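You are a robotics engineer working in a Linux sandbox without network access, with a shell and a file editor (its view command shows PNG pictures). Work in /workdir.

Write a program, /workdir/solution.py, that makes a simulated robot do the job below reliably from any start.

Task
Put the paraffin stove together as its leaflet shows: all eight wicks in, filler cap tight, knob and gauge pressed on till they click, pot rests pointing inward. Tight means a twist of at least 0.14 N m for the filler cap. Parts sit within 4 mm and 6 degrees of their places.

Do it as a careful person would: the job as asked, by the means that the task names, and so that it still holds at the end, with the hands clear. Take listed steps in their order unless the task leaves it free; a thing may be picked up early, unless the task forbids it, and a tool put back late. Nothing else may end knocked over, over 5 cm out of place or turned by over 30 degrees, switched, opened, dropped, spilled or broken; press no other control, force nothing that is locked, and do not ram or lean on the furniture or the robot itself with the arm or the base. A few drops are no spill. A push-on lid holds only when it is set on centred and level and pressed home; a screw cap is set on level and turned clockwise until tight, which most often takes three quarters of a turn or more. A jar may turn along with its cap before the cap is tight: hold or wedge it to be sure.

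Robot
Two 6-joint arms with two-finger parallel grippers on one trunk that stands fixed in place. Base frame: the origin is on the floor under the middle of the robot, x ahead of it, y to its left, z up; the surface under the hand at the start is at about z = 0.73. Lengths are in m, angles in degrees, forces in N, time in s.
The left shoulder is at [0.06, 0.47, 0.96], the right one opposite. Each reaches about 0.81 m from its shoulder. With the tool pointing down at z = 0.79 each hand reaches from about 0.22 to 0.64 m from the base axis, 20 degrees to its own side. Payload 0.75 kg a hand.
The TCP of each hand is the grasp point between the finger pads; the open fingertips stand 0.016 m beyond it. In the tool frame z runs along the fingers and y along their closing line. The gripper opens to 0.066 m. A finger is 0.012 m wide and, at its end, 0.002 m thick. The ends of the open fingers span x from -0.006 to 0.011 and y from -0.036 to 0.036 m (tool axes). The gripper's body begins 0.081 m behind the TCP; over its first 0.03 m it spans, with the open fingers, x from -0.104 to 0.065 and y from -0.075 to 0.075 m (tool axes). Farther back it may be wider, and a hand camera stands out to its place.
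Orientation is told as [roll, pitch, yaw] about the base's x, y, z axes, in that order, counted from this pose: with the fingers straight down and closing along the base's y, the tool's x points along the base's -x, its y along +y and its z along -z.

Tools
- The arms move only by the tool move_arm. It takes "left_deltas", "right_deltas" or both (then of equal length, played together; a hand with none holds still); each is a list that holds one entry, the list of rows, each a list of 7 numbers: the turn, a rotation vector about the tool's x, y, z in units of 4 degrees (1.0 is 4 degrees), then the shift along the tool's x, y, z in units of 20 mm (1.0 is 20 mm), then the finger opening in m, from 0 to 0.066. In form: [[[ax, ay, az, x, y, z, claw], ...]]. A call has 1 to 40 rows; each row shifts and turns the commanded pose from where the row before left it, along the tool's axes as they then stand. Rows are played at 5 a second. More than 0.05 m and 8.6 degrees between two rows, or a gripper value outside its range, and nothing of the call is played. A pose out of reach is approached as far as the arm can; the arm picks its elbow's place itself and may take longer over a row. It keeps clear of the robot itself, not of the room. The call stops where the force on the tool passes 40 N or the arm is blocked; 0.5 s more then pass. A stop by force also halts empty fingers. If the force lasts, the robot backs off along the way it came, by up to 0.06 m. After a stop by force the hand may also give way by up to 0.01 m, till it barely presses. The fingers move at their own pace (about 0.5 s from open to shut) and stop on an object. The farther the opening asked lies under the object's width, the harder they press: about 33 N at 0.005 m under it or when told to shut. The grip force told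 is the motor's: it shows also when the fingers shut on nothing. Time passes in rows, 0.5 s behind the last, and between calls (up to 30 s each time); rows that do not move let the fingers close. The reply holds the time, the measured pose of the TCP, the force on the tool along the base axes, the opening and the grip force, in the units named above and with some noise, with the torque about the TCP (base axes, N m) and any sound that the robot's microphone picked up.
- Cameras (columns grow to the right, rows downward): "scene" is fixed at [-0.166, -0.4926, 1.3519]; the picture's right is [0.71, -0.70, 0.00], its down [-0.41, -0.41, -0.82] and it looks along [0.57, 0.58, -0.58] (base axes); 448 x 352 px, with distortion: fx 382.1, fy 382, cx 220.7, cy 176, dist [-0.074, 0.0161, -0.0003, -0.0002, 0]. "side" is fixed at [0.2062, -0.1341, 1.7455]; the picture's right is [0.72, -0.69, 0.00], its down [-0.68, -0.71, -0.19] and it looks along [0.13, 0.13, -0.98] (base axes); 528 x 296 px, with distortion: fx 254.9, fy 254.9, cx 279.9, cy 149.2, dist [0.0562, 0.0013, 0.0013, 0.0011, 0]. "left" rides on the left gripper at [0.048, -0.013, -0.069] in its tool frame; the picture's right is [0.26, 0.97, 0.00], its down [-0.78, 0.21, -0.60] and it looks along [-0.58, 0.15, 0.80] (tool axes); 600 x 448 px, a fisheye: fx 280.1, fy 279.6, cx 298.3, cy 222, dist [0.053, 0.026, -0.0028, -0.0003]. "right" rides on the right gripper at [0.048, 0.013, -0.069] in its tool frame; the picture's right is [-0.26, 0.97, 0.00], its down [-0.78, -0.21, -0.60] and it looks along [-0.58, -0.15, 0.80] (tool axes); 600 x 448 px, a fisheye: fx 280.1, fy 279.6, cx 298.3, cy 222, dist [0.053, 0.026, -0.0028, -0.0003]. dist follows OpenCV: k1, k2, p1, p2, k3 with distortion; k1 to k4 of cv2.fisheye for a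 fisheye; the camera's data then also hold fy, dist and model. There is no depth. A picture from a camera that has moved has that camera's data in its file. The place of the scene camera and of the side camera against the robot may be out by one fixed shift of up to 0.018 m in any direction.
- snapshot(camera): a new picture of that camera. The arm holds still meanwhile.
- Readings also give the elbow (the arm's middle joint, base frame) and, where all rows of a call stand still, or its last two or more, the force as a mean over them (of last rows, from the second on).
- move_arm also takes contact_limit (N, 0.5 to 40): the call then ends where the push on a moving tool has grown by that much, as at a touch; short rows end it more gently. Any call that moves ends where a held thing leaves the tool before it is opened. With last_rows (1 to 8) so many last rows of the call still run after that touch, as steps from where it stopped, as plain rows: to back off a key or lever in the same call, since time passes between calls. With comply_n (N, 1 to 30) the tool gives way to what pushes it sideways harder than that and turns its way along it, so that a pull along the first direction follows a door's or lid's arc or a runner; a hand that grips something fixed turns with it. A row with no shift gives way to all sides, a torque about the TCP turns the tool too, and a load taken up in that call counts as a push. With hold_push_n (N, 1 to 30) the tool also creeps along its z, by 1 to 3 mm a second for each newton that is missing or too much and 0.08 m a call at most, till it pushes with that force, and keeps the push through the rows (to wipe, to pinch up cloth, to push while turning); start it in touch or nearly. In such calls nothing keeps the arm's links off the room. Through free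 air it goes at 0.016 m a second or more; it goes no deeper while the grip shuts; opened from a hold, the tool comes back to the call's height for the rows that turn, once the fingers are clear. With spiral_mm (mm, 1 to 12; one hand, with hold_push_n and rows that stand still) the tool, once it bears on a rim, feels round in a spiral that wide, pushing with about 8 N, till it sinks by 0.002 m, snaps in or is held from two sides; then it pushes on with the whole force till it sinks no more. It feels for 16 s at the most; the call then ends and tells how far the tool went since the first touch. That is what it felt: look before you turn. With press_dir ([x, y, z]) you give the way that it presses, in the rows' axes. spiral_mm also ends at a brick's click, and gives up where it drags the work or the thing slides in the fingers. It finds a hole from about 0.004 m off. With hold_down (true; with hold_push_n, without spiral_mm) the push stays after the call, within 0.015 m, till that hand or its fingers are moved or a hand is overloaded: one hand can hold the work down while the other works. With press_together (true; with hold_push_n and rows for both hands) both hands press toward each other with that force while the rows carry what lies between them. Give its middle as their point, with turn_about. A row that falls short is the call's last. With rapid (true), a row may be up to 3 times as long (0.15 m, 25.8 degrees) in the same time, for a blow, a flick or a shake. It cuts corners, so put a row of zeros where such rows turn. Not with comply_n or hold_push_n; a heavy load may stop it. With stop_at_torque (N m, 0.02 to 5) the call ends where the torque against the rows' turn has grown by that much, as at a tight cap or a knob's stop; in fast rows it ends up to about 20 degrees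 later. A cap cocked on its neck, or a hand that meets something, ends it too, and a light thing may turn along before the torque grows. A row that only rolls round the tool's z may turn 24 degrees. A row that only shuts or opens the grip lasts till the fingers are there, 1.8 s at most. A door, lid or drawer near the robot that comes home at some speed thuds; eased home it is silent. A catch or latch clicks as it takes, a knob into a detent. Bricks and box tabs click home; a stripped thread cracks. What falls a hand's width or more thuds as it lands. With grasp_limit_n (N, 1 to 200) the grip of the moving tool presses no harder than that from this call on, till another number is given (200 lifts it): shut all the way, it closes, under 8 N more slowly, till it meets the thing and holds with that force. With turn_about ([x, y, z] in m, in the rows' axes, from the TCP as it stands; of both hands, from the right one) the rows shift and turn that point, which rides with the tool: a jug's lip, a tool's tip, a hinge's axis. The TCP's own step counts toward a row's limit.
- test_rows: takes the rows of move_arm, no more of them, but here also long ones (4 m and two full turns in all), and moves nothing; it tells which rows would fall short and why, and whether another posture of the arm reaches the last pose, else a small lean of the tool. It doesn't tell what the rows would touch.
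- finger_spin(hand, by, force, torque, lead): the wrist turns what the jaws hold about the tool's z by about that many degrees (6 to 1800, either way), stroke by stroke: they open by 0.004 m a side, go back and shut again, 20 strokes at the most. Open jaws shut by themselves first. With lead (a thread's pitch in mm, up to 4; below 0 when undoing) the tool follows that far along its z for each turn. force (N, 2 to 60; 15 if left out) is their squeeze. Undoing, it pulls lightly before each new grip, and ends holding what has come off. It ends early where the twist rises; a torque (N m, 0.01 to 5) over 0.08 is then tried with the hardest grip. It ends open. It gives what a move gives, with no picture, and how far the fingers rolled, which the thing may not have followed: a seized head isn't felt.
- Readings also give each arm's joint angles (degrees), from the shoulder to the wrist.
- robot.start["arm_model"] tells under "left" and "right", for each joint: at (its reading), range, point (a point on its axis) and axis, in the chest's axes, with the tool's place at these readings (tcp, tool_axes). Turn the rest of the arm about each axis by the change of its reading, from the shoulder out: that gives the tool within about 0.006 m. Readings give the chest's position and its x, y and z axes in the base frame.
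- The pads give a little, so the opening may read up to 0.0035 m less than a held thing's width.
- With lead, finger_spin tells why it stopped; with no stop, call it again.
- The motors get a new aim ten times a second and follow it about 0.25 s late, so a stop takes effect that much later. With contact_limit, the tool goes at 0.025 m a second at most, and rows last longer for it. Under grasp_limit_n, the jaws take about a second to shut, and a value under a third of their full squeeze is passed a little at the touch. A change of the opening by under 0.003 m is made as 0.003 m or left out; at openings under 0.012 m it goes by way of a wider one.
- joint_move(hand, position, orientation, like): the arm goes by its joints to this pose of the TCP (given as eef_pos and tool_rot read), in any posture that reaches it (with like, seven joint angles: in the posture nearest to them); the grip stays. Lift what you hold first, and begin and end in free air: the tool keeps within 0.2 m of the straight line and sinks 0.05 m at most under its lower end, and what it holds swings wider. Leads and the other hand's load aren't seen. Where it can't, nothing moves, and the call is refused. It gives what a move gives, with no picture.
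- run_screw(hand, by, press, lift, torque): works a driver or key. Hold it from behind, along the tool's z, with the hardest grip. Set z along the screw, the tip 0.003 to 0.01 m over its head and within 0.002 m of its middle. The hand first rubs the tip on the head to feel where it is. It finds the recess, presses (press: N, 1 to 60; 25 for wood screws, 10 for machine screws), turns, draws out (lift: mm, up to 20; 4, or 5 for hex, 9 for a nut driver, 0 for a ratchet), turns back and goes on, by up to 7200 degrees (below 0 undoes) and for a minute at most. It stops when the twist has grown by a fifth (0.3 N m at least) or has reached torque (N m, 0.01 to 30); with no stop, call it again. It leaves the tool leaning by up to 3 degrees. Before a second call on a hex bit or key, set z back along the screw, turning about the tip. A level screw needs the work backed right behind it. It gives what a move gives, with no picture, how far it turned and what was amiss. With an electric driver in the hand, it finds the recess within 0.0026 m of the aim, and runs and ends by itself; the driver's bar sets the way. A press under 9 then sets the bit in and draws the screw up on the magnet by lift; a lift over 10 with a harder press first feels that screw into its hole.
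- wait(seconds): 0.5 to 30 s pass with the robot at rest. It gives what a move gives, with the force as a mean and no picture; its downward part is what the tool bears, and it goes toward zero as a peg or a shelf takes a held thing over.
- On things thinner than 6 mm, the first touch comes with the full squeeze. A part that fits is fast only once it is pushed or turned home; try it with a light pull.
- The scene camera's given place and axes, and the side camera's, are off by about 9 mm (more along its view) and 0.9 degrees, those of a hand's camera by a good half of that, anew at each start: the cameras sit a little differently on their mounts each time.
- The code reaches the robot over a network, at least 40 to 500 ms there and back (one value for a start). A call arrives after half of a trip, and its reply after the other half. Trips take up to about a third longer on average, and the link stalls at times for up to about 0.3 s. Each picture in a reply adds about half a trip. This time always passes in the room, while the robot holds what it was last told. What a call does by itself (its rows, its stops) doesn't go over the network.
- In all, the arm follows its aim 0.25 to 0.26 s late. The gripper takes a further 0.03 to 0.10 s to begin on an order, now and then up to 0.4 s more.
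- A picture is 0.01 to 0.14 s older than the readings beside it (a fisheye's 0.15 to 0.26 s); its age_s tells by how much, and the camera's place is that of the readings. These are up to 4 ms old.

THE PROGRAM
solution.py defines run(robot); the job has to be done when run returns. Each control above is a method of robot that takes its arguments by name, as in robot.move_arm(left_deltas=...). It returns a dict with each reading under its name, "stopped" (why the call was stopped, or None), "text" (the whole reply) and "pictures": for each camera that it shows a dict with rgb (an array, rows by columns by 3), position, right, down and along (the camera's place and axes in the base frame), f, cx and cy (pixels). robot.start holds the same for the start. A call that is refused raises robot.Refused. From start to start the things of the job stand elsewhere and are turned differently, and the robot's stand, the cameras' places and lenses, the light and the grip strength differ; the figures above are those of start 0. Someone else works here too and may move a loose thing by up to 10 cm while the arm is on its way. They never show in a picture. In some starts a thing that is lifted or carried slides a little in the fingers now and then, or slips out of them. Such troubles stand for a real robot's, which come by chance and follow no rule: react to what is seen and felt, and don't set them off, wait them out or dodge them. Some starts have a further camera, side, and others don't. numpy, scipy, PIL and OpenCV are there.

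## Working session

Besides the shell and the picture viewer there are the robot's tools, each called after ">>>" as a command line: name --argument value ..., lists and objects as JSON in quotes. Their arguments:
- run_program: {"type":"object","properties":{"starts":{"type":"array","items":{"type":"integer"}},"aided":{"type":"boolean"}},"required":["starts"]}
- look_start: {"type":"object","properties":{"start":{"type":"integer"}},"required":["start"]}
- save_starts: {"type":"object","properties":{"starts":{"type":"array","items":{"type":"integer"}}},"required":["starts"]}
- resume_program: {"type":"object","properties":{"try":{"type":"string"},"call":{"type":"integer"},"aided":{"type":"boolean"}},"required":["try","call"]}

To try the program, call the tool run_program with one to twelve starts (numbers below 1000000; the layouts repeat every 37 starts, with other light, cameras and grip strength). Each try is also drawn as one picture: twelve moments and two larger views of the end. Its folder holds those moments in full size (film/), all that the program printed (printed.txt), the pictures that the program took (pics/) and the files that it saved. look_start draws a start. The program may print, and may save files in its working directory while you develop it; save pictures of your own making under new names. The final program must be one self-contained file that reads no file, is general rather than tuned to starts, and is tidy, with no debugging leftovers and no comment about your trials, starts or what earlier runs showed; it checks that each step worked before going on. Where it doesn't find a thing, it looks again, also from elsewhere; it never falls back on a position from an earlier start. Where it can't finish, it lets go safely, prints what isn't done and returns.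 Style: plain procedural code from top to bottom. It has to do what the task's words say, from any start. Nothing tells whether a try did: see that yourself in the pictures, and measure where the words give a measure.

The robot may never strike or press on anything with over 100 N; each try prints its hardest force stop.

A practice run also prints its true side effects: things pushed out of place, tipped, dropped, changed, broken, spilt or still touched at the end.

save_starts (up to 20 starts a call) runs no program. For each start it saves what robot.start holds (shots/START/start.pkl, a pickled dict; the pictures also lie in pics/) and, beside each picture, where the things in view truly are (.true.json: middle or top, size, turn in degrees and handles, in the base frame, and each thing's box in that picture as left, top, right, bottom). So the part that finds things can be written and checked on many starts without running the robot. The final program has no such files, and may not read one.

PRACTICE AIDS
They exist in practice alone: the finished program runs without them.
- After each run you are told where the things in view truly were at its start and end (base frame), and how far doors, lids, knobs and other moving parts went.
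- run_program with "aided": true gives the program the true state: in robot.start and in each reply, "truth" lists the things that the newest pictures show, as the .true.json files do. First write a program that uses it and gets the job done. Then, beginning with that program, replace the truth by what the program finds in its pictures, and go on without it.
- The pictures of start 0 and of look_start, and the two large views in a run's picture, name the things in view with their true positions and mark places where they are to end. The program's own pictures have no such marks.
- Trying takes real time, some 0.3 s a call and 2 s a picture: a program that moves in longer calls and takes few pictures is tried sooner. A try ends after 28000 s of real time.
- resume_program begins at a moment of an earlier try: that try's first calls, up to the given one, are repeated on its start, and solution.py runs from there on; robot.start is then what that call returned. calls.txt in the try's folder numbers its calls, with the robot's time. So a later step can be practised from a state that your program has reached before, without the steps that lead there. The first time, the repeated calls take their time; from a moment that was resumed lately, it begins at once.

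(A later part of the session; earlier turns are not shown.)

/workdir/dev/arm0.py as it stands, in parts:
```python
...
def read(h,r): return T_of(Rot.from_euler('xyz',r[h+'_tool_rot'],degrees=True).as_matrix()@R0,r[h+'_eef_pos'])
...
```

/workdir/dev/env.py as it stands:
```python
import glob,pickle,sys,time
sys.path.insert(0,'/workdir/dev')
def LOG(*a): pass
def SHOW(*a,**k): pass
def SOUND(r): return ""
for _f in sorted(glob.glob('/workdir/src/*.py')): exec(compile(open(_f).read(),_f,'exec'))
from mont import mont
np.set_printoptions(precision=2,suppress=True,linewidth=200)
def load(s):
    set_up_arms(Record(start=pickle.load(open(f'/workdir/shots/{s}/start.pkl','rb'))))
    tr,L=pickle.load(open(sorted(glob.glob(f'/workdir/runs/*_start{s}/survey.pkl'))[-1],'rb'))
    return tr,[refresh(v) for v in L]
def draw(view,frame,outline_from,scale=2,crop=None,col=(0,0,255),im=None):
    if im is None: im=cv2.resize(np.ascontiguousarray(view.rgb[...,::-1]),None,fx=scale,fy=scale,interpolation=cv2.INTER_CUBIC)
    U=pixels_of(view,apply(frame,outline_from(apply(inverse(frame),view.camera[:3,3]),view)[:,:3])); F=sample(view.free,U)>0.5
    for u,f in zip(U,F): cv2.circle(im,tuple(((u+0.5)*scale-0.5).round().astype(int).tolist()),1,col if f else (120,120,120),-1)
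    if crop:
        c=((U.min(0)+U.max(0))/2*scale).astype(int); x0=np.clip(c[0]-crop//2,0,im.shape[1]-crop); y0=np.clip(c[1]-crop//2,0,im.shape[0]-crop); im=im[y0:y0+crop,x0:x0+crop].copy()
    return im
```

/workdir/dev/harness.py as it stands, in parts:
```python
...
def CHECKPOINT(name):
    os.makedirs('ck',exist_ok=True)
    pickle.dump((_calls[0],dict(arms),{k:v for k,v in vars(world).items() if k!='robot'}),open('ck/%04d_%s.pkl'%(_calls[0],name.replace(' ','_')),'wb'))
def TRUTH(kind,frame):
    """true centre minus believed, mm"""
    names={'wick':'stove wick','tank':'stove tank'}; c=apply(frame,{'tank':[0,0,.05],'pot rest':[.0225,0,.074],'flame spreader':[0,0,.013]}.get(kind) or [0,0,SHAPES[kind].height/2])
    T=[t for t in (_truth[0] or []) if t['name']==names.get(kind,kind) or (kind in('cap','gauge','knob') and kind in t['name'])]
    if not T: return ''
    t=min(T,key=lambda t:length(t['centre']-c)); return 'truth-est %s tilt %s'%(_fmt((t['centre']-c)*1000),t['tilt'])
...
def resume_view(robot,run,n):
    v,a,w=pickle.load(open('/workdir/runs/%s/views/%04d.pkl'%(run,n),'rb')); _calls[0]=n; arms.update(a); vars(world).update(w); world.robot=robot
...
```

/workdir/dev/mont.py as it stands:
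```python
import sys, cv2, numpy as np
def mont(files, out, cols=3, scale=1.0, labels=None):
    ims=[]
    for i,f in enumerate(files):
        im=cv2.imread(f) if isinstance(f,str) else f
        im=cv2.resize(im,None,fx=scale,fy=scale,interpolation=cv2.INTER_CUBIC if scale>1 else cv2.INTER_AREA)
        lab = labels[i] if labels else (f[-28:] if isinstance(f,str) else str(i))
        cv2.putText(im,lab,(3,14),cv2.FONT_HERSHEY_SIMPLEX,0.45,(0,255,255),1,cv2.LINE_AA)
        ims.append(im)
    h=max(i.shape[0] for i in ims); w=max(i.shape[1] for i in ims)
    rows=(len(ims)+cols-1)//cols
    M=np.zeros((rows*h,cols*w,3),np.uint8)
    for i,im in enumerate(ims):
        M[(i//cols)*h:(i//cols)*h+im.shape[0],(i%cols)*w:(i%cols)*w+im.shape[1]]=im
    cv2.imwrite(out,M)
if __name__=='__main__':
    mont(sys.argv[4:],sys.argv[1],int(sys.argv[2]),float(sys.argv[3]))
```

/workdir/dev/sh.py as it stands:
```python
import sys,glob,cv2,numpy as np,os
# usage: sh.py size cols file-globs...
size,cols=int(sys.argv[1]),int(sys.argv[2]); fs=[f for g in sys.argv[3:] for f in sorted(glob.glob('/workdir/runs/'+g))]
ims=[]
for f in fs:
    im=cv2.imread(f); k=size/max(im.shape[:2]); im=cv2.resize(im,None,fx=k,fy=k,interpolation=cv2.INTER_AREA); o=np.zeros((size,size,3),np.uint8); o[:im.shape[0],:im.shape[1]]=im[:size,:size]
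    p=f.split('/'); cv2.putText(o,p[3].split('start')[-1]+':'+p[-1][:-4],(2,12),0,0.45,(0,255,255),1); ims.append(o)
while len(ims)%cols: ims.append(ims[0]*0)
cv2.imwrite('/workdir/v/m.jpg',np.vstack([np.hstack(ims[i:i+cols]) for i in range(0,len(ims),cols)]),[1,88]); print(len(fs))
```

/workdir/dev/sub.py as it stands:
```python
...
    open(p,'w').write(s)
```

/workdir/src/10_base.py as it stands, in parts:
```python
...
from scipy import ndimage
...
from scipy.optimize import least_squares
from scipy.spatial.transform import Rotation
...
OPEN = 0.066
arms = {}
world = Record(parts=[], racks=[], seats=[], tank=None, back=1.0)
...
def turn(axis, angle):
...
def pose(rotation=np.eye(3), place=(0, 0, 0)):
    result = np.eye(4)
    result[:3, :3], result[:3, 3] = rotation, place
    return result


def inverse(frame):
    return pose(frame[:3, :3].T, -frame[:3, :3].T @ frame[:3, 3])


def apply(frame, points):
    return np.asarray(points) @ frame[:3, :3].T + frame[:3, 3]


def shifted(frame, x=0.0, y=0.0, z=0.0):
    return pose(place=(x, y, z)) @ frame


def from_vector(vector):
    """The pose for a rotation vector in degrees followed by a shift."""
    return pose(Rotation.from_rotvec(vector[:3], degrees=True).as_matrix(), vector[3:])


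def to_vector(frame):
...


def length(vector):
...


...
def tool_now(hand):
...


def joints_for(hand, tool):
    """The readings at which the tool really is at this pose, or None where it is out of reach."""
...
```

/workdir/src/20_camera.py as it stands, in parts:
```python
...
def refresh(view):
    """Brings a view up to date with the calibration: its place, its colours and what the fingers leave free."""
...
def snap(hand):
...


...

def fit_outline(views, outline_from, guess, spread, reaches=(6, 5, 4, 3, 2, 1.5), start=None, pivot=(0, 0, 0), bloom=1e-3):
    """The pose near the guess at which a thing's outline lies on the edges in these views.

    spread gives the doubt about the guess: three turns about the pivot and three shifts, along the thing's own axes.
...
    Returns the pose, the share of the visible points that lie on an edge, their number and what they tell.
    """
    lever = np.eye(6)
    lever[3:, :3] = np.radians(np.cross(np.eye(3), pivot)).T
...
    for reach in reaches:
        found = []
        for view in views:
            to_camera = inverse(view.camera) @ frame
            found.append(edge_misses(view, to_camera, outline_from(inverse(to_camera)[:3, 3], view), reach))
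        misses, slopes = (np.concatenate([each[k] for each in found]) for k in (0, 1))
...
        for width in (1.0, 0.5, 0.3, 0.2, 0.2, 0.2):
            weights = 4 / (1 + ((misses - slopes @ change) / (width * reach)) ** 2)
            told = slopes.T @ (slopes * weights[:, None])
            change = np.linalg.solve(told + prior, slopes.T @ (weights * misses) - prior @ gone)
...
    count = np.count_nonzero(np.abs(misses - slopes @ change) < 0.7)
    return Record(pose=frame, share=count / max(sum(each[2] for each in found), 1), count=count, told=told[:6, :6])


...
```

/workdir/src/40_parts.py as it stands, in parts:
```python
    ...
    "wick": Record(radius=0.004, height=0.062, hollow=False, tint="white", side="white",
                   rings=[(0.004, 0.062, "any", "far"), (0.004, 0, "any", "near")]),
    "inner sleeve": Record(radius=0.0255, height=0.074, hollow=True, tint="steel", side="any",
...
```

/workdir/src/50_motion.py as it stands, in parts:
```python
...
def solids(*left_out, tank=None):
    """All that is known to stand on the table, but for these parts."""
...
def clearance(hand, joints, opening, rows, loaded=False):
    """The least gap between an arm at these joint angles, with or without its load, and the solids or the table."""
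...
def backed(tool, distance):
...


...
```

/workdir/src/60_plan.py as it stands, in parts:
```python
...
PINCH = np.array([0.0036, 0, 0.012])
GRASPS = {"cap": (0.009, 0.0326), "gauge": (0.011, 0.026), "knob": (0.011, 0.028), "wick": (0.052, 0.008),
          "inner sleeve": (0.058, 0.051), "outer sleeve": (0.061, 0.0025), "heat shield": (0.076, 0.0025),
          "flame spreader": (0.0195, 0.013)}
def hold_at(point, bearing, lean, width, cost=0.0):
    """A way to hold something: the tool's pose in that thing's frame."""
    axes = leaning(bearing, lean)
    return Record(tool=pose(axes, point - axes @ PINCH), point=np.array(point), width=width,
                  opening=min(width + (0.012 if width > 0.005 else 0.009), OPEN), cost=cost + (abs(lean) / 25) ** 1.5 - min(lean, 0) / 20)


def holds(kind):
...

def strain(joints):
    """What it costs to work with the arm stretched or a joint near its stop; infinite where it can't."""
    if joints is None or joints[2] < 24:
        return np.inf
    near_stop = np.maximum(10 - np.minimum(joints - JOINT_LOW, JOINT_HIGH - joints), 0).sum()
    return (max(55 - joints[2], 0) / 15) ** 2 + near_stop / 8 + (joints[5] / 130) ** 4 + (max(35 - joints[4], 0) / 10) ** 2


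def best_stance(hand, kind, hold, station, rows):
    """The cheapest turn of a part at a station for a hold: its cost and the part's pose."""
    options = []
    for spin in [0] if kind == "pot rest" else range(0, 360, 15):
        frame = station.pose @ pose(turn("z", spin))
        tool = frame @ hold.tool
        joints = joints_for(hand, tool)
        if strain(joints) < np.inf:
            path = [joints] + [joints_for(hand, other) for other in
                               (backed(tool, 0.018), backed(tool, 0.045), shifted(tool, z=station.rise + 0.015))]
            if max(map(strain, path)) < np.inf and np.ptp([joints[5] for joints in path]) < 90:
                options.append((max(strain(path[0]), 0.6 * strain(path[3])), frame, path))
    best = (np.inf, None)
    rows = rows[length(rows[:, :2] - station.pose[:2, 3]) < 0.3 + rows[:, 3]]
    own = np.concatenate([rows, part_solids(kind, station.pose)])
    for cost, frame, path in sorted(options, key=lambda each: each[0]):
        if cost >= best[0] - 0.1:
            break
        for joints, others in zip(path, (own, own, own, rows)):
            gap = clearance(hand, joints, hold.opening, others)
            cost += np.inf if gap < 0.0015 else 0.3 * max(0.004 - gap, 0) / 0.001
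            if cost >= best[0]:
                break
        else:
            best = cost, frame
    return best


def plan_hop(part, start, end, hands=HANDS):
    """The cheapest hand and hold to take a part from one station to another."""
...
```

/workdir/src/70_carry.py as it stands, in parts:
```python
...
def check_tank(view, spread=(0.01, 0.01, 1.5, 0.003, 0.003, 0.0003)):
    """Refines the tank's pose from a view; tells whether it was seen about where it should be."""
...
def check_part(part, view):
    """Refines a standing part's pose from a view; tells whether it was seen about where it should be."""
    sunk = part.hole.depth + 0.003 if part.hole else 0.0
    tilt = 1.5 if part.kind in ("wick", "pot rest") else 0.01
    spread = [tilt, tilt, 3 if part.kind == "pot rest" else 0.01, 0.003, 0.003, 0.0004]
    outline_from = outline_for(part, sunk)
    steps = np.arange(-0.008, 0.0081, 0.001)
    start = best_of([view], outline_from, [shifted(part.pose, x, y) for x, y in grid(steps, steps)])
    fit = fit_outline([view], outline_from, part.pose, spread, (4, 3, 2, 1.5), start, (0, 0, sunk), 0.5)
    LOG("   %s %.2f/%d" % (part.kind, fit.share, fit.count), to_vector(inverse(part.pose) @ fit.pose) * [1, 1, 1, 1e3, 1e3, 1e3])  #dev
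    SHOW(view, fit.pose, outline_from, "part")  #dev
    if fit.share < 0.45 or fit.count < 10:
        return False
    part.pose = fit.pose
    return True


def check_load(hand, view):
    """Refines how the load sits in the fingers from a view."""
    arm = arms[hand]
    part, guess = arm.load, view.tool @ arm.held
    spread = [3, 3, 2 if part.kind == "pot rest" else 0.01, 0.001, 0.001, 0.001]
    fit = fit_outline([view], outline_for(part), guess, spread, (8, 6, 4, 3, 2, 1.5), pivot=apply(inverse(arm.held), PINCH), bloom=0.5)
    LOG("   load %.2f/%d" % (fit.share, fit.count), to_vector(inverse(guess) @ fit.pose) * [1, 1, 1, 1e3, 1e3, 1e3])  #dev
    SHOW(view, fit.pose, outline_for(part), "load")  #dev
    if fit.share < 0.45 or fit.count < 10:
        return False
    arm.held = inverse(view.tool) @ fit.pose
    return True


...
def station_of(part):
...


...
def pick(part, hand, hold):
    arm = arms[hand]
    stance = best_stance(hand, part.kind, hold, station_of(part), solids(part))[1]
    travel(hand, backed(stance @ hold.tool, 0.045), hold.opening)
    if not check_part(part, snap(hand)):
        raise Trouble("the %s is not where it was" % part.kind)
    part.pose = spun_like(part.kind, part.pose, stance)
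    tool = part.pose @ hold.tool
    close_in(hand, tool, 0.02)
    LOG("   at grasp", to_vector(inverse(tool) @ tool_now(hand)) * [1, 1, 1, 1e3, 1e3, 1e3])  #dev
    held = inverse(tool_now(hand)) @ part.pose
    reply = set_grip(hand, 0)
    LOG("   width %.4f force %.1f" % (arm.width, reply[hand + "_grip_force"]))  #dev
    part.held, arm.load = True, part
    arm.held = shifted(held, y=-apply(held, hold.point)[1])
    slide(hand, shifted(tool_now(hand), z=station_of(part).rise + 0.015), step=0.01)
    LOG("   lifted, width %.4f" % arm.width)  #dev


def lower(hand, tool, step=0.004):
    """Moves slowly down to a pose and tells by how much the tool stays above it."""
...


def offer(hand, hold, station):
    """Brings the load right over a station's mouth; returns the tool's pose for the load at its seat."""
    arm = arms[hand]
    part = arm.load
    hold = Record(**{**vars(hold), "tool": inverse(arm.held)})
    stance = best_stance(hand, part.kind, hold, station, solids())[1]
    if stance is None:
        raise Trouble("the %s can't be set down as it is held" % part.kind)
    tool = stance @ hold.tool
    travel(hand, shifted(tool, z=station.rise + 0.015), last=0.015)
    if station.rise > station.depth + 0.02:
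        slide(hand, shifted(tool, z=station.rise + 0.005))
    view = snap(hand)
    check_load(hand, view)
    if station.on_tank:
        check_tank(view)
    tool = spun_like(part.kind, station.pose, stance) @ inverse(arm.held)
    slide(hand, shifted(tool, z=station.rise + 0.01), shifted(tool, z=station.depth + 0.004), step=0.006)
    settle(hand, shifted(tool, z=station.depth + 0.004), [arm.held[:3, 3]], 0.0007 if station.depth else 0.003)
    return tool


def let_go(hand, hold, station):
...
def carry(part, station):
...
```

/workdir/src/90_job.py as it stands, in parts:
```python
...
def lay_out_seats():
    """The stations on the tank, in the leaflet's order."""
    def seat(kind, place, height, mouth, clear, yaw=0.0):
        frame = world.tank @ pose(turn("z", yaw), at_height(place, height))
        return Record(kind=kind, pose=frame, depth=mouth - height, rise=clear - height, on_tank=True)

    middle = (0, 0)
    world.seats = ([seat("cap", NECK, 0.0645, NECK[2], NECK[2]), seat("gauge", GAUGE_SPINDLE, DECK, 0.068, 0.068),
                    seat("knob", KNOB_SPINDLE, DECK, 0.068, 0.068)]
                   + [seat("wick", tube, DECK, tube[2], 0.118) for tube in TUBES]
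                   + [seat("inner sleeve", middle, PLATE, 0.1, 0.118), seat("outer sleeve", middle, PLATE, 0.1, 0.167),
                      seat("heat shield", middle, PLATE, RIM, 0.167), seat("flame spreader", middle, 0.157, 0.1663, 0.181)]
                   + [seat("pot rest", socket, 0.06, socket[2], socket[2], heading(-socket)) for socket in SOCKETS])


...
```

>>> resume_program --try "021_start2" --call 249 --aided true

```text
start 2: the program ran to its end; ended at 649 s after 34 calls; force stops 0; side effects: ps wick4 is still touched; picture: runs/022_start2/film.png
truly, at the start (base frame, m): stove tank middle [0.564, 0.057, 0.78], turned 91.0 degrees; stove wick middle [0.356, -0.105, 0.767], turned -1.0 degrees; stove wick middle [0.392, -0.105, 0.767], turned -1.0 degrees; stove wick middle [0.355, -0.141, 0.767], turned -1.0 degrees; stove wick middle [0.391, -0.141, 0.767], turned -1.0 degrees; stove wick middle [0.355, -0.177, 0.767], turned -1.0 degrees; stove wick middle [0.391, -0.177, 0.767], turned -1.0 degrees; stove wick middle [0.354, -0.213, 0.767], turned -1.0 degrees; stove wick middle [0.39, -0.213, 0.767], turned -1.0 degrees; inner sleeve middle [0.389, 0.293, 0.767], turned -1.0 degrees; outer sleeve middle [0.492, 0.262, 0.764], turned 5.0 degrees; heat shield middle [0.64, 0.242, 0.774], turned 5.0 degrees; flame spreader middle [0.387, 0.192, 0.743], turned 132.0 degrees; pot rest middle [0.522, -0.23, 0.819], turned -88.0 degrees; pot rest middle [0.564, -0.229, 0.819], turned -88.0 degrees; pot rest middle [0.606, -0.227, 0.819], turned -88.0 degrees
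truly, at the end (base frame, m): stove tank middle [0.399, 0.043, 0.78], turned 101.0 degrees; stove wick middle [0.355, -0.106, 0.767], turned -2.0 degrees; stove wick middle [0.391, -0.107, 0.767], turned -2.0 degrees; stove wick middle [0.389, -0.143, 0.767], turned -2.0 degrees; stove wick middle [0.365, 0.048, 0.894], turned 24.0 degrees; stove wick middle [0.38, 0.071, 0.817], turned -35.0 degrees; inner sleeve middle [0.389, 0.293, 0.767], turned -1.0 degrees; outer sleeve middle [0.492, 0.262, 0.764], turned 5.0 degrees; heat shield middle [0.64, 0.242, 0.774], turned 5.0 degrees; flame spreader middle [0.387, 0.192, 0.743], turned 132.0 degrees; pot rest middle [0.522, -0.23, 0.819], turned -88.0 degrees; pot rest middle [0.564, -0.229, 0.819], turned -88.0 degrees; pot rest middle [0.606, -0.227, 0.819], turned -88.0 degrees; pot rest middle [0.648, -0.226, 0.819], turned -88.0 degrees; filler cap middle [0.454, 0.122, 0.796], turned 120.0 degrees; wick knob middle [0.479, -0.012, 0.797], turned 69.0 degrees
EXC Trouble('the right arm does not reach along its way')
calls 283 clock 648.6 cpu 1
```

```bash
cd /workdir && cut -c1-200 runs/022_start2/log.txt; python3 dev/sh.py 330 4 '022_start2/show/*'
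```

```text
 249 wick right 0.8719867093479009 20.0
 251    wick 0.56/15 [ 0.4  0.2  0.   0.  -1.9 -0. ]
 252    settle 0 [-1.   1.  -0.9]
 253    at grasp [-0.5 -0.   0.2  1.4  2.5  1.1]
 254    width 0.0066 force 32.7
 255    lifted, width 0.0066
 256    load 0.79/19 [ 0.1 -1.9  0.   2.4  1.   0.3]
 258    load 0.73/16 [-0.6 -2.3 -0.   2.7 -1.1  0.5]
 258    tank 0.78/157 [-0.3 -1.  -0.4  0.7]
 259    settle 0 [ 1.1 -2.5 -1.8]
 260    settle 1 [ 1.5 -1.1 -0. ]
 261    settle 2 [ 0.2 -2.3  1.2]
 262    settle 3 [ 0.9 -1.2  0.7]
 263    settle 4 [ 0.606  0.184 -0.182]
 263 truth-est [ 3.7  0.2 32.2] tilt 2
 264    lowered [ 0.5  0.2 -2. ] [6.4 8.5 1.7] w 0.0066 
 264 dz 0.036 [31.5 12.3 94. ]
 265    lowered [0.2 0.3 1.6] [1.4 3.4 2.4] w 0.0066 
 265 dz 0.03 [31.6 12.5 91.6]
 266    lowered [0.1 0.6 1.7] [0.8 1.  1.7] w 0.0066 
 266 dz 0.024 [31.8 12.6 85.7]
 267    lowered [-0.101  0.07  -0.548] [-1.  -1.2  0.9] w 0.0066 
 267 dz 0.018 [31.4 13.1 77.4]
 268    lowered [0.1 0.2 1.3] [0.5 0.6 2.2] w 0.0066 
 268 dz 0.012 [31.4 12.8 73.3]
 269    lowered [-0.104 -0.218  0.166] [-2.4 -3.1  2. ] w 0.0066 
 269 dz 0.006 [30.8 13.3 66.2]
 270    lowered [-0.6  0.4  3.3] [0.  0.6 1.7] w 0.0066 
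 270 dz 0.0 [31.6 13.6 63.3]
 271    lowered [-0.6  0.6  2.9] [-2.4 -1.5  8.3] w 0.0066 
 271 dz -0.004 [31.9 13.3 58.9]
 274    tank 0.72/123 [-0.118 -0.185  0.216  0.706]
 274    wick 0.58/11 [-0.1 -0.4  0.  -4.3  1.1 -0.1]
 274 truth-est [ 4.9  2.7 -3.9] tilt 0
 274 wick right 0.6578010448197593 10.0
 276    wick 0.63/17 [ 0.7 -0.5  0.  -1.5 -0.3 -0.1]
 277    settle 0 [ 0.3  0.7 -1.2]
 278    at grasp [-0.2  0.4 -0.3  2.   0.9  0.8]
 279    width 0.0066 force 33.2
 280    lifted, width 0.0066
 281    load 0.52/12 [ 0.5 -2.7 -0.   3.6 -0.5  0.8]
 283    load 0.80/16 [-1.9 -1.9 -0.   2.9 -0.5  0.7]
 283    tank 0.81/160 [ 0.185  0.443 -0.14   0.565]
 283 Traceback (most recent call last):
  File "/workdir/dev/harness.py", line 50, in run
    try: exec(open('/workdir/dev/main.py').read(),globals()); main(robot)
                                                              ~~~~^^^^^^^
  File "<string>", line 8, in main
  File "/workdir/src/70_carry.py", line 147, in offer
    slide(hand, shifted(tool, z=station.rise + 0.01), shifted(tool, z=station.depth + 0.004), step=0.006)
    ~~~~~^^^^^^^^^^^^^^^^^^^^^^^^^^^^^^^^^^^^^^^^^^^^^^^^^^^^^^^^^^^^^^^^^^^^^^^^^^^^^^^^^^^^^^^^^^^^^^^^
  File "/workdir/src/50_motion.py", line 117, in slide
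    return follow(hand, straight_path(hand, corners), step, **options)
                        ~~~~~~~~~~~~~^^^^^^^^^^^^^^^
  File "/workdir/src/50_motion.py", line 112, in straight_path
    raise Trouble("the %s arm does not reach along its way" % hand)
harness.Trouble: the right arm does not reach along its way

10
```

View /workdir/v/m.jpg

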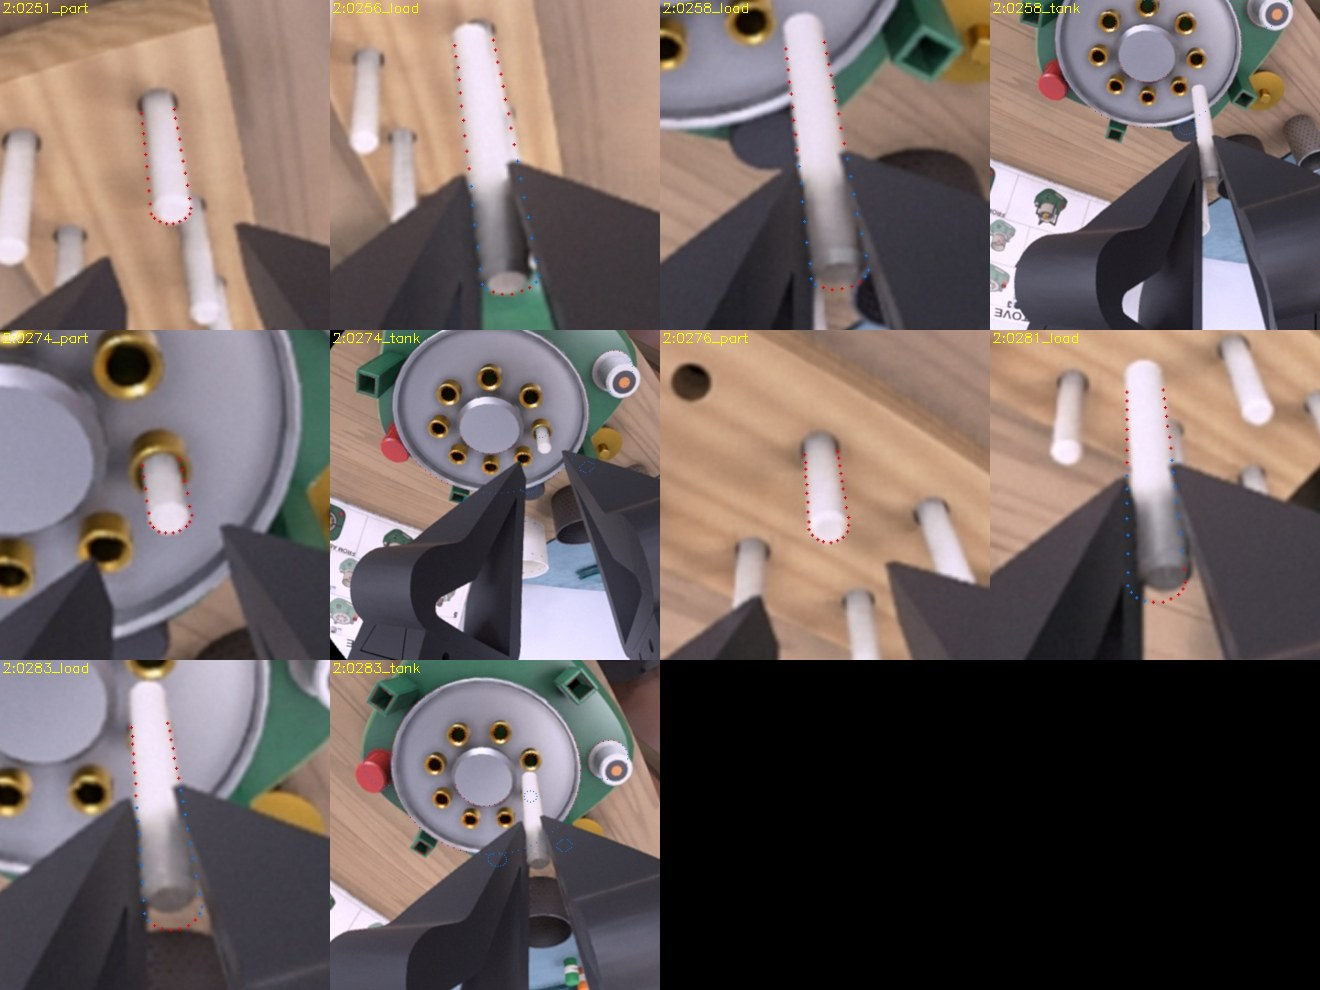

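```bash
cd /workdir && python3 - <<'EOF'
def sub(p,*pairs):
    p='/workdir/src/'+p; s=open(p).read()
    for a,b in zip(pairs[::2],pairs[1::2]):
        assert a in s,(p,a); s=s.replace(a,b)
    open(p,'w').write(s)
open('/workdir/dev/sub.py','w').write('''def sub(p,*pairs):
    p='/workdir/src/'+p; s=open(p).read()
    for a,b in zip(pairs[::2],pairs[1::2]):
        assert s.count(a)==1,(p,s.count(a),a); s=s.replace(a,b)
    open(p,'w').write(s)
''')
sub('20_camera.py',
'start=None, pivot=(0, 0, 0)):','start=None, pivot=(0, 0, 0), bloom=1e-3):',
"    Returns the pose, the share","    bloom is the doubt, in pixels, about how much too large the whole outline shows.\n    Returns the pose, the share",
'''    frame, prior = guess if start is None else start, lever.T @ np.diag(1 / np.square(spread)) @ lever
''','''    frame, prior = guess if start is None else start, block_diag(lever.T @ np.diag(1 / np.square(spread)) @ lever, bloom ** -2)
''',
'''        gone, change = to_vector(inverse(guess) @ frame), np.zeros(6)
''','''        slopes, gone, change = np.c_[slopes, np.ones(len(slopes))], np.r_[to_vector(inverse(guess) @ frame), 0], np.zeros(7)
''',
'frame = frame @ from_vector(change)','frame = frame @ from_vector(change[:6])',
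'count=count, told=told)','count=count, told=told[:6, :6])')
sub('10_base.py','from scipy.optimize','from scipy.linalg import block_diag\nfrom scipy.optimize')
sub('40_parts.py','rings=[(0.004, 0.062, "white", "far")]','rings=[(0.004, 0.062, "any", "far"), (0.004, 0, "any", "near")]')
sub('70_carry.py','(4, 3, 2, 1.5), start, (0, 0, sunk))','(4, 3, 2, 1.5), start, (0, 0, sunk), 0.5)',
'pivot=apply(inverse(arm.held), PINCH))','pivot=apply(inverse(arm.held), PINCH), bloom=0.5)',
'    check_load(hand, snap(hand))  #dev\n','')
sub('60_plan.py','(max(45 - joints[2], 0) / 12) ** 2','(max(55 - joints[2], 0) / 15) ** 2','"outer sleeve": (0.058, 0.0025)','"outer sleeve": (0.061, 0.0025)',
'opening=min(width + 0.012, OPEN)','opening=min(width + (0.012 if width > 0.005 else 0.009), OPEN)')
sub('90_job.py','seat("gauge", GAUGE_SPINDLE, 0.06, 0.068, 0.068)','seat("gauge", GAUGE_SPINDLE, DECK, 0.068, 0.068)','seat("knob", KNOB_SPINDLE, 0.06,','seat("knob", KNOB_SPINDLE, DECK,','seat("wick", tube, 0.06, tube[2], 0.12)','seat("wick", tube, DECK, tube[2], 0.118)','PLATE, 0.1, 0.12)','PLATE, 0.1, 0.118)')
EOF
cat > dev/main.py <<'EOF'
def in_tank(hand): return apply(inverse(world.tank),(tool_now(hand)@arms[hand].held)[:3,3])*1000
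def loose(kind): return [p for p in world.parts if p.kind==kind and not (p.hole and p.hole.on_tank)]
def main(robot):
    resume_view(robot,'021_start2',249); lay_out_seats()
    for seat in world.seats[3:11]:
        carry(loose(seat.kind)[0],seat)
    CHECKPOINT('wicks')
    for seat in world.seats[11:15]:
        part=loose(seat.kind)[0]
        hop=plan_hop(part,station_of(part),seat); hand=hop.hand; LOG(seat.kind,hand,hop.cost,np.degrees(np.arcsin(hop.hold.tool[0, 2]))); pick(part,hand,hop.hold)
        tool=offer(hand,hop.hold,seat); snap(hand); LOG(TRUTH(seat.kind,tool_now(hand)@arms[hand].held))
        for dz in (0.006,0.002,-0.002,-0.006,-0.010):
            miss=lower(hand,shifted(tool,z=dz)); LOG('dz',dz,in_tank(hand))
            if miss>0.006: break
        let_go(hand,hop.hold,seat); v=snap(hand); check_tank(v); check_part(part,v); LOG(TRUTH(seat.kind,seat.pose)); CHECKPOINT(seat.kind)
EOF
```

```text
(no output)
```

>>> resume_program --try "021_start2" --call 249 --aided true

```text
start 2: the program ran to its end; ended at 584 s after 2 calls; force stops 0; side effects: none; picture: runs/023_start2/film.png
truly, at the start (base frame, m): stove tank middle [0.564, 0.057, 0.78], turned 91.0 degrees; stove wick middle [0.356, -0.105, 0.767], turned -1.0 degrees; stove wick middle [0.392, -0.105, 0.767], turned -1.0 degrees; stove wick middle [0.355, -0.141, 0.767], turned -1.0 degrees; stove wick middle [0.391, -0.141, 0.767], turned -1.0 degrees; stove wick middle [0.355, -0.177, 0.767], turned -1.0 degrees; stove wick middle [0.391, -0.177, 0.767], turned -1.0 degrees; stove wick middle [0.354, -0.213, 0.767], turned -1.0 degrees; stove wick middle [0.39, -0.213, 0.767], turned -1.0 degrees; inner sleeve middle [0.389, 0.293, 0.767], turned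 -1.0 degrees; outer sleeve middle [0.492, 0.262, 0.764], turned 5.0 degrees; heat shield middle [0.64, 0.242, 0.774], turned 5.0 degrees; flame spreader middle [0.387, 0.192, 0.743], turned 132.0 degrees; pot rest middle [0.522, -0.23, 0.819], turned -88.0 degrees; pot rest middle [0.564, -0.229, 0.819], turned -88.0 degrees; pot rest middle [0.606, -0.227, 0.819], turned -88.0 degrees
truly, at the end (base frame, m): stove tank middle [0.399, 0.043, 0.78], turned 101.0 degrees; stove wick middle [0.356, -0.105, 0.767], turned -1.0 degrees; stove wick middle [0.392, -0.105, 0.767], turned -1.0 degrees; stove wick middle [0.355, -0.141, 0.767], turned -1.0 degrees; stove wick middle [0.391, -0.141, 0.767], turned -1.0 degrees; stove wick middle [0.355, -0.177, 0.767], turned -1.0 degrees; stove wick middle [0.391, -0.177, 0.767], turned -1.0 degrees; stove wick middle [0.354, -0.213, 0.767], turned -1.0 degrees; stove wick middle [0.39, -0.213, 0.767], turned -1.0 degrees; inner sleeve middle [0.389, 0.293, 0.767], turned -1.0 degrees; outer sleeve middle [0.492, 0.262, 0.764], turned 5.0 degrees; heat shield middle [0.64, 0.242, 0.774], turned 5.0 degrees; flame spreader middle [0.387, 0.192, 0.743], turned 132.0 degrees; pot rest middle [0.522, -0.23, 0.819], turned -88.0 degrees; pot rest middle [0.564, -0.229, 0.819], turned -88.0 degrees; pot rest middle [0.606, -0.227, 0.819], turned -88.0 degrees
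EXC Trouble('the wick is not where it was')
calls 251 clock 582.9 cpu 0
```

```bash
cd /workdir && cut -c1-160 runs/023_start2/log.txt | grep -v 'settle\|lifted\|width\|at grasp'
```

```text
 249 carry wick right cost 1.6 [0.    0.    0.052] lean 20
 251    wick 0.41/11 [ 0.3 -0.1 -0.  -0.3 -1.  -0.1]
 251 Traceback (most recent call last):
  File "/workdir/dev/harness.py", line 50, in run
    try: exec(open('/workdir/dev/main.py').read(),globals()); main(robot)
                                                              ~~~~^^^^^^^
  File "<string>", line 6, in main
  File "/workdir/src/70_carry.py", line 175, in carry
    pick(part, hop.hand, hop.hold)
    ~~~~^^^^^^^^^^^^^^^^^^^^^^^^^^
  File "/workdir/src/70_carry.py", line 108, in pick
    raise Trouble("the %s is not where it was" % part.kind)
harness.Trouble: the wick is not where it was
```

```bash
cd /workdir && sed -i 's/if fit.share < 0.45 or fit.count < 10:/if fit.share < 0.25 or fit.count < 6:/' src/70_carry.py
```

```text
(no output)
```

>>> resume_program --try "021_start2" --call 249 --aided true

```text
start 2: the program ran to its end; ended at 595 s after 7 calls; force stops 0; side effects: ps wick6 is still touched; picture: runs/024_start2/film.png
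truly, at the start (base frame, m): stove tank middle [0.564, 0.057, 0.78], turned 91.0 degrees; stove wick middle [0.356, -0.105, 0.767], turned -1.0 degrees; stove wick middle [0.392, -0.105, 0.767], turned -1.0 degrees; stove wick middle [0.355, -0.141, 0.767], turned -1.0 degrees; stove wick middle [0.391, -0.141, 0.767], turned -1.0 degrees; stove wick middle [0.355, -0.177, 0.767], turned -1.0 degrees; stove wick middle [0.391, -0.177, 0.767], turned -1.0 degrees; stove wick middle [0.354, -0.213, 0.767], turned -1.0 degrees; stove wick middle [0.39, -0.213, 0.767], turned -1.0 degrees; inner sleeve middle [0.389, 0.293, 0.767], turned -1.0 degrees; outer sleeve middle [0.492, 0.262, 0.764], turned 5.0 degrees; heat shield middle [0.64, 0.242, 0.774], turned 5.0 degrees; flame spreader middle [0.387, 0.192, 0.743], turned 132.0 degrees; pot rest middle [0.522, -0.23, 0.819], turned -88.0 degrees; pot rest middle [0.564, -0.229, 0.819], turned -88.0 degrees; pot rest middle [0.606, -0.227, 0.819], turned -88.0 degrees
truly, at the end (base frame, m): stove tank middle [0.399, 0.043, 0.78], turned 101.0 degrees; stove wick middle [0.355, -0.105, 0.767], turned -2.0 degrees; stove wick middle [0.392, -0.106, 0.767], turned -2.0 degrees; stove wick middle [0.354, -0.141, 0.767], turned -2.0 degrees; stove wick middle [0.39, -0.142, 0.767], turned -2.0 degrees; stove wick middle [0.353, -0.177, 0.767], turned -2.0 degrees; stove wick middle [0.389, -0.178, 0.767], turned -2.0 degrees; stove wick middle [0.351, -0.213, 0.843], turned -1.0 degrees; stove wick middle [0.388, -0.214, 0.767], turned -3.0 degrees; inner sleeve middle [0.389, 0.293, 0.767], turned -1.0 degrees; outer sleeve middle [0.492, 0.262, 0.764], turned 5.0 degrees; heat shield middle [0.64, 0.242, 0.774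], turned 5.0 degrees; flame spreader middle [0.387, 0.192, 0.743], turned 132.0 degrees; pot rest middle [0.522, -0.23, 0.819], turned -88.0 degrees; pot rest middle [0.564, -0.229, 0.819], turned -88.0 degrees; pot rest middle [0.606, -0.227, 0.819], turned -88.0 degrees
EXC Trouble("the wick can't be set down as it is held")
calls 256 clock 595.0 cpu 0
```

```bash
cd /workdir && cut -c1-160 runs/024_start2/log.txt | grep -v 'settle\|lifted\|width\|at grasp'
```

```text
 249 carry wick right cost 1.6 [0.    0.    0.052] lean 20
 251    wick 0.41/11 [ 0.5  0.5  0.  -0.7 -1.1 -0.1]
 256 Traceback (most recent call last):
  File "/workdir/dev/harness.py", line 50, in run
    try: exec(open('/workdir/dev/main.py').read(),globals()); main(robot)
                                                              ~~~~^^^^^^^
  File "<string>", line 6, in main
  File "/workdir/src/70_carry.py", line 176, in carry
    put(hop.hand, hop.hold, station)
    ~~~^^^^^^^^^^^^^^^^^^^^^^^^^^^^^
  File "/workdir/src/70_carry.py", line 162, in put
    tool = offer(hand, hold, station)
  File "/workdir/src/70_carry.py", line 136, in offer
    raise Trouble("the %s can't be set down as it is held" % part.kind)
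harness.Trouble: the wick can't be set down as it is held
```

```bash
cd /workdir && python3 - <<'EOF'
exec(open('/workdir/dev/sub.py').read())
sub('60_plan.py','def strain(joints):','def strain(joints, least_bend=31):','joints[2] < 24','joints[2] < least_bend',
'def best_stance(hand, kind, hold, station, rows):','def best_stance(hand, kind, hold, station, rows, least_bend=31):',
'if strain(joints) < np.inf:','if strain(joints, least_bend) < np.inf:',
'''            if max(map(strain, path)) < np.inf and np.ptp([joints[5] for joints in path]) < 90:
                options.append((max(strain(path[0]), 0.6 * strain(path[3])), frame, path))''',
'''            strains = [strain(joints, least_bend) for joints in path]
            if max(strains) < np.inf and np.ptp([joints[5] for joints in path]) < 90:
                options.append((max(strains[0], 0.7 * max(strains)), frame, path))''')
sub('70_carry.py','station_of(part), solids(part))[1]','station_of(part), solids(part), 17)[1]','station, solids())[1]','station, solids(), 17)[1]')
EOF
python3 - <<'EOF'
s=open('/workdir/dev/main.py').read()
s=s.replace('''    for seat in world.seats[3:11]:
        carry(loose(seat.kind)[0],seat)''','''    dR=lambda x:length(x.pose[:3,3]-SHOULDER['right'])
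    for seat in sorted(world.seats[3:11],key=dR)[::-1]:
        carry(min(loose(seat.kind),key=dR),seat)''')
open('/workdir/dev/main.py','w').write(s)
EOF
```

```text
(no output)
```

>>> resume_program --try "021_start2" --call 249 --aided true

```text
start 2: the program ran to its end; ended at 595 s after 7 calls; force stops 0; side effects: ps wick6 is still touched; picture: runs/025_start2/film.png
truly, at the start (base frame, m): stove tank middle [0.564, 0.057, 0.78], turned 91.0 degrees; stove wick middle [0.356, -0.105, 0.767], turned -1.0 degrees; stove wick middle [0.392, -0.105, 0.767], turned -1.0 degrees; stove wick middle [0.355, -0.141, 0.767], turned -1.0 degrees; stove wick middle [0.391, -0.141, 0.767], turned -1.0 degrees; stove wick middle [0.355, -0.177, 0.767], turned -1.0 degrees; stove wick middle [0.391, -0.177, 0.767], turned -1.0 degrees; stove wick middle [0.354, -0.213, 0.767], turned -1.0 degrees; stove wick middle [0.39, -0.213, 0.767], turned -1.0 degrees; inner sleeve middle [0.389, 0.293, 0.767], turned -1.0 degrees; outer sleeve middle [0.492, 0.262, 0.764], turned 5.0 degrees; heat shield middle [0.64, 0.242, 0.774], turned 5.0 degrees; flame spreader middle [0.387, 0.192, 0.743], turned 132.0 degrees; pot rest middle [0.522, -0.23, 0.819], turned -88.0 degrees; pot rest middle [0.564, -0.229, 0.819], turned -88.0 degrees; pot rest middle [0.606, -0.227, 0.819], turned -88.0 degrees
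truly, at the end (base frame, m): stove tank middle [0.399, 0.043, 0.78], turned 101.0 degrees; stove wick middle [0.356, -0.105, 0.767], turned -1.0 degrees; stove wick middle [0.392, -0.105, 0.767], turned -1.0 degrees; stove wick middle [0.355, -0.141, 0.767], turned -1.0 degrees; stove wick middle [0.391, -0.141, 0.767], turned -1.0 degrees; stove wick middle [0.354, -0.176, 0.767], turned -1.0 degrees; stove wick middle [0.39, -0.177, 0.767], turned -1.0 degrees; stove wick middle [0.351, -0.212, 0.843], turned -2.0 degrees; stove wick middle [0.389, -0.213, 0.767], turned -1.0 degrees; inner sleeve middle [0.389, 0.293, 0.767], turned -1.0 degrees; outer sleeve middle [0.492, 0.262, 0.764], turned 5.0 degrees; heat shield middle [0.64, 0.242, 0.774], turned 5.0 degrees; flame spreader middle [0.387, 0.192, 0.743], turned 132.0 degrees; pot rest middle [0.522, -0.23, 0.819], turned -88.0 degrees; pot rest middle [0.564, -0.229, 0.819], turned -88.0 degrees; pot rest middle [0.606, -0.227, 0.819], turned -88.0 degrees
EXC Trouble("the wick can't be set down as it is held")
calls 256 clock 594.6 cpu 0
```

```bash
cd /workdir && cut -c1-160 runs/025_start2/log.txt | grep -v 'settle\|lifted\|width\|at grasp'
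```

```text
 249 carry wick right cost 2.3 [0.    0.    0.052] lean 30
 251    wick 0.26/7 [ 0.2 -0.5 -0.   0.1 -1.3 -0.1]
 256 Traceback (most recent call last):
  File "/workdir/dev/harness.py", line 50, in run
    try: exec(open('/workdir/dev/main.py').read(),globals()); main(robot)
                                                              ~~~~^^^^^^^
  File "<string>", line 7, in main
  File "/workdir/src/70_carry.py", line 176, in carry
    put(hop.hand, hop.hold, station)
    ~~~^^^^^^^^^^^^^^^^^^^^^^^^^^^^^
  File "/workdir/src/70_carry.py", line 162, in put
    tool = offer(hand, hold, station)
  File "/workdir/src/70_carry.py", line 136, in offer
    raise Trouble("the %s can't be set down as it is held" % part.kind)
harness.Trouble: the wick can't be set down as it is held
```

```bash
cd /workdir && cat >> dev/env.py <<'EOF'
def state(run,n=None):
    f=open('/workdir/runs/%s/states.pkl'%run,'rb')
    while True:
        try: k,a,w=pickle.load(f)
        except EOFError: break
        if k==n: break
    arms.update(a); vars(world).update(w); return k
def view_at(run,n):
    v,a,w=pickle.load(open('/workdir/runs/%s/views/%04d.pkl'%(run,n),'rb')); arms.update(a); vars(world).update(w)
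    v=Record(**v); v.rgb=cv2.imdecode(v.png,1); return refresh(v)
EOF
cat > /tmp/d.py <<'EOF'
exec(open('/workdir/dev/env.py').read())
print(state('025_start2')); arm=arms['right']; print(arm.held, inverse(arm.held))
dR=lambda x:length(x.pose[:3,3]-SHOULDER['right'])
seat=sorted(world.seats[3:11],key=dR)[-1]
hold=[h for h in holds('wick')][5]; print(hold.tool)
for T in (hold.tool,inverse(arm.held)):
  for spin in range(0,360,15):
    tool=seat.pose@pose(turn('z',spin))@T
    P=[joints_for('right',t) for t in (tool,backed(tool,.018),backed(tool,.045),shifted(tool,z=seat.rise+.015))]
    if P[0] is not None: print(spin,[None if j is None else (j[2].round(),round(clearance('right',j,.02,solids())*1e3,1)) for j in P])
EOF
python3 /tmp/d.py
```

```text
256
[[-0.87 -0.01 -0.5   0.03]
 [-0.01  1.    0.   -0.  ]
 [ 0.5   0.01 -0.87  0.06]
 [ 0.    0.    0.    1.  ]] [[-0.87 -0.01  0.5  -0.  ]
 [-0.01  1.    0.01 -0.  ]
 [-0.5   0.   -0.87  0.06]
 [ 0.    0.    0.    1.  ]]
[[-0.87  0.    0.5  -0.  ]
 [ 0.    1.    0.    0.  ]
 [-0.5   0.   -0.87  0.06]
 [ 0.    0.    0.    1.  ]]
0 [(np.float64(45.0), np.float64(2.1)), (np.float64(47.0), np.float64(17.6)), (np.float64(50.0), np.float64(40.0)), (np.float64(35.0), np.float64(40.0))]
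15 [(np.float64(24.0), np.float64(2.1)), (np.float64(27.0), np.float64(17.6)), (np.float64(29.0), np.float64(40.0)), None]
270 [(np.float64(42.0), np.float64(2.1)), (np.float64(44.0), np.float64(17.6)), (np.float64(47.0), np.float64(40.0)), (np.float64(31.0), np.float64(40.0))]
285 [(np.float64(54.0), np.float64(2.1)), (np.float64(56.0), np.float64(17.6)), (np.float64(59.0), np.float64(40.0)), (np.float64(46.0), np.float64(40.0))]
300 [(np.float64(60.0), np.float64(2.1)), (np.float64(62.0), np.float64(17.6)), (np.float64(66.0), np.float64(40.0)), (np.float64(53.0), np.float64(40.0))]
315 [(np.float64(62.0), np.float64(2.1)), (np.float64(65.0), np.float64(17.6)), (np.float64(69.0), np.float64(40.0)), (np.float64(55.0), np.float64(40.0))]
330 [(np.float64(60.0), np.float64(2.1)), (np.float64(63.0), np.float64(17.6)), (np.float64(67.0), np.float64(40.0)), (np.float64(54.0), np.float64(40.0))]
345 [(np.float64(55.0), np.float64(2.1)), (np.float64(58.0), np.float64(17.6)), (np.float64(61.0), np.float64(40.0)), (np.float64(48.0), np.float64(40.0))]
0 [(np.float64(45.0), np.float64(1.4)), (np.float64(47.0), np.float64(16.9)), (np.float64(50.0), np.float64(40.0)), (np.float64(35.0), np.float64(40.0))]
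15 [(np.float64(23.0), np.float64(1.4)), (np.float64(25.0), np.float64(16.9)), (np.float64(27.0), np.float64(40.0)), None]
270 [(np.float64(44.0), np.float64(1.4)), (np.float64(46.0), np.float64(16.9)), (np.float64(48.0), np.float64(40.0)), (np.float64(33.0), np.float64(40.0))]
285 [(np.float64(54.0), np.float64(1.4)), (np.float64(57.0), np.float64(16.9)), (np.float64(60.0), np.float64(40.0)), (np.float64(47.0), np.float64(40.0))]
300 [(np.float64(60.0), np.float64(1.4)), (np.float64(63.0), np.float64(16.9)), (np.float64(67.0), np.float64(40.0)), (np.float64(54.0), np.float64(40.0))]
315 [(np.float64(62.0), np.float64(1.4)), (np.float64(65.0), np.float64(16.9)), (np.float64(69.0), np.float64(40.0)), (np.float64(56.0), np.float64(40.0))]
330 [(np.float64(61.0), np.float64(1.4)), (np.float64(63.0), np.float64(16.9)), (np.float64(67.0), np.float64(40.0)), (np.float64(54.0), np.float64(40.0))]
345 [(np.float64(55.0), np.float64(1.4)), (np.float64(58.0), np.float64(16.9)), (np.float64(61.0), np.float64(40.0)), (np.float64(48.0), np.float64(40.0))]
```

```bash
cd /workdir && python3 - <<'EOF'
exec(open('/workdir/dev/sub.py').read())
sub('60_plan.py','def strain(joints, least_bend=31):','def strain(joints, margin=True):','joints[2] < least_bend','joints[2] < (31 if margin else 17)',
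'rows, least_bend=31):','rows, margin=True):','if strain(joints, least_bend) <','if strain(joints, margin) <','[strain(joints, least_bend) for','[strain(joints, margin) for',
'np.inf if gap < 0.0015 else','np.inf if gap < (0.0015 if margin else -0.003) else','"wick": (0.052, 0.008)','"wick": (0.0545, 0.008)')
sub('70_carry.py','solids(part), 17)','solids(part), False)','solids(), 17)','solids(), False)')
EOF
```

```text
(no output)
```

>>> resume_program --try "021_start2" --call 249 --aided true

```text
start 2: the program ran to its end; ended at 584 s after 2 calls; force stops 0; side effects: none; picture: runs/026_start2/film.png
truly, at the start (base frame, m): stove tank middle [0.564, 0.057, 0.78], turned 91.0 degrees; stove wick middle [0.356, -0.105, 0.767], turned -1.0 degrees; stove wick middle [0.392, -0.105, 0.767], turned -1.0 degrees; stove wick middle [0.355, -0.141, 0.767], turned -1.0 degrees; stove wick middle [0.391, -0.141, 0.767], turned -1.0 degrees; stove wick middle [0.355, -0.177, 0.767], turned -1.0 degrees; stove wick middle [0.391, -0.177, 0.767], turned -1.0 degrees; stove wick middle [0.354, -0.213, 0.767], turned -1.0 degrees; stove wick middle [0.39, -0.213, 0.767], turned -1.0 degrees; inner sleeve middle [0.389, 0.293, 0.767], turned -1.0 degrees; outer sleeve middle [0.492, 0.262, 0.764], turned 5.0 degrees; heat shield middle [0.64, 0.242, 0.774], turned 5.0 degrees; flame spreader middle [0.387, 0.192, 0.743], turned 132.0 degrees; pot rest middle [0.522, -0.23, 0.819], turned -88.0 degrees; pot rest middle [0.564, -0.229, 0.819], turned -88.0 degrees; pot rest middle [0.606, -0.227, 0.819], turned -88.0 degrees
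truly, at the end (base frame, m): stove tank middle [0.399, 0.043, 0.78], turned 101.0 degrees; stove wick middle [0.356, -0.105, 0.767], turned -1.0 degrees; stove wick middle [0.392, -0.105, 0.767], turned -1.0 degrees; stove wick middle [0.355, -0.141, 0.767], turned -1.0 degrees; stove wick middle [0.391, -0.141, 0.767], turned -1.0 degrees; stove wick middle [0.355, -0.177, 0.767], turned -1.0 degrees; stove wick middle [0.391, -0.177, 0.767], turned -1.0 degrees; stove wick middle [0.354, -0.213, 0.767], turned -1.0 degrees; stove wick middle [0.39, -0.213, 0.767], turned -1.0 degrees; inner sleeve middle [0.389, 0.293, 0.767], turned -1.0 degrees; outer sleeve middle [0.492, 0.262, 0.764], turned 5.0 degrees; heat shield middle [0.64, 0.242, 0.774], turned 5.0 degrees; flame spreader middle [0.387, 0.192, 0.743], turned 132.0 degrees; pot rest middle [0.522, -0.23, 0.819], turned -88.0 degrees; pot rest middle [0.564, -0.229, 0.819], turned -88.0 degrees; pot rest middle [0.606, -0.227, 0.819], turned -88.0 degrees
EXC Trouble('the wick is not where it was')
calls 251 clock 582.9 cpu 0
```

```bash
cd /workdir && cut -c1-160 runs/026_start2/log.txt | grep -v 'settle\|lifted\|width\|at grasp'
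```

```text
 249 carry wick right cost 1.7 [0.    0.    0.054] lean 30
 251    wick 0.07/2 [ 0.3 -0.  -0.  -0.1 -1.6 -0.1]
 251 Traceback (most recent call last):
  File "/workdir/dev/harness.py", line 50, in run
    try: exec(open('/workdir/dev/main.py').read(),globals()); main(robot)
                                                              ~~~~^^^^^^^
  File "<string>", line 7, in main
  File "/workdir/src/70_carry.py", line 175, in carry
    pick(part, hop.hand, hop.hold)
    ~~~~^^^^^^^^^^^^^^^^^^^^^^^^^^
  File "/workdir/src/70_carry.py", line 108, in pick
    raise Trouble("the %s is not where it was" % part.kind)
harness.Trouble: the wick is not where it was
```

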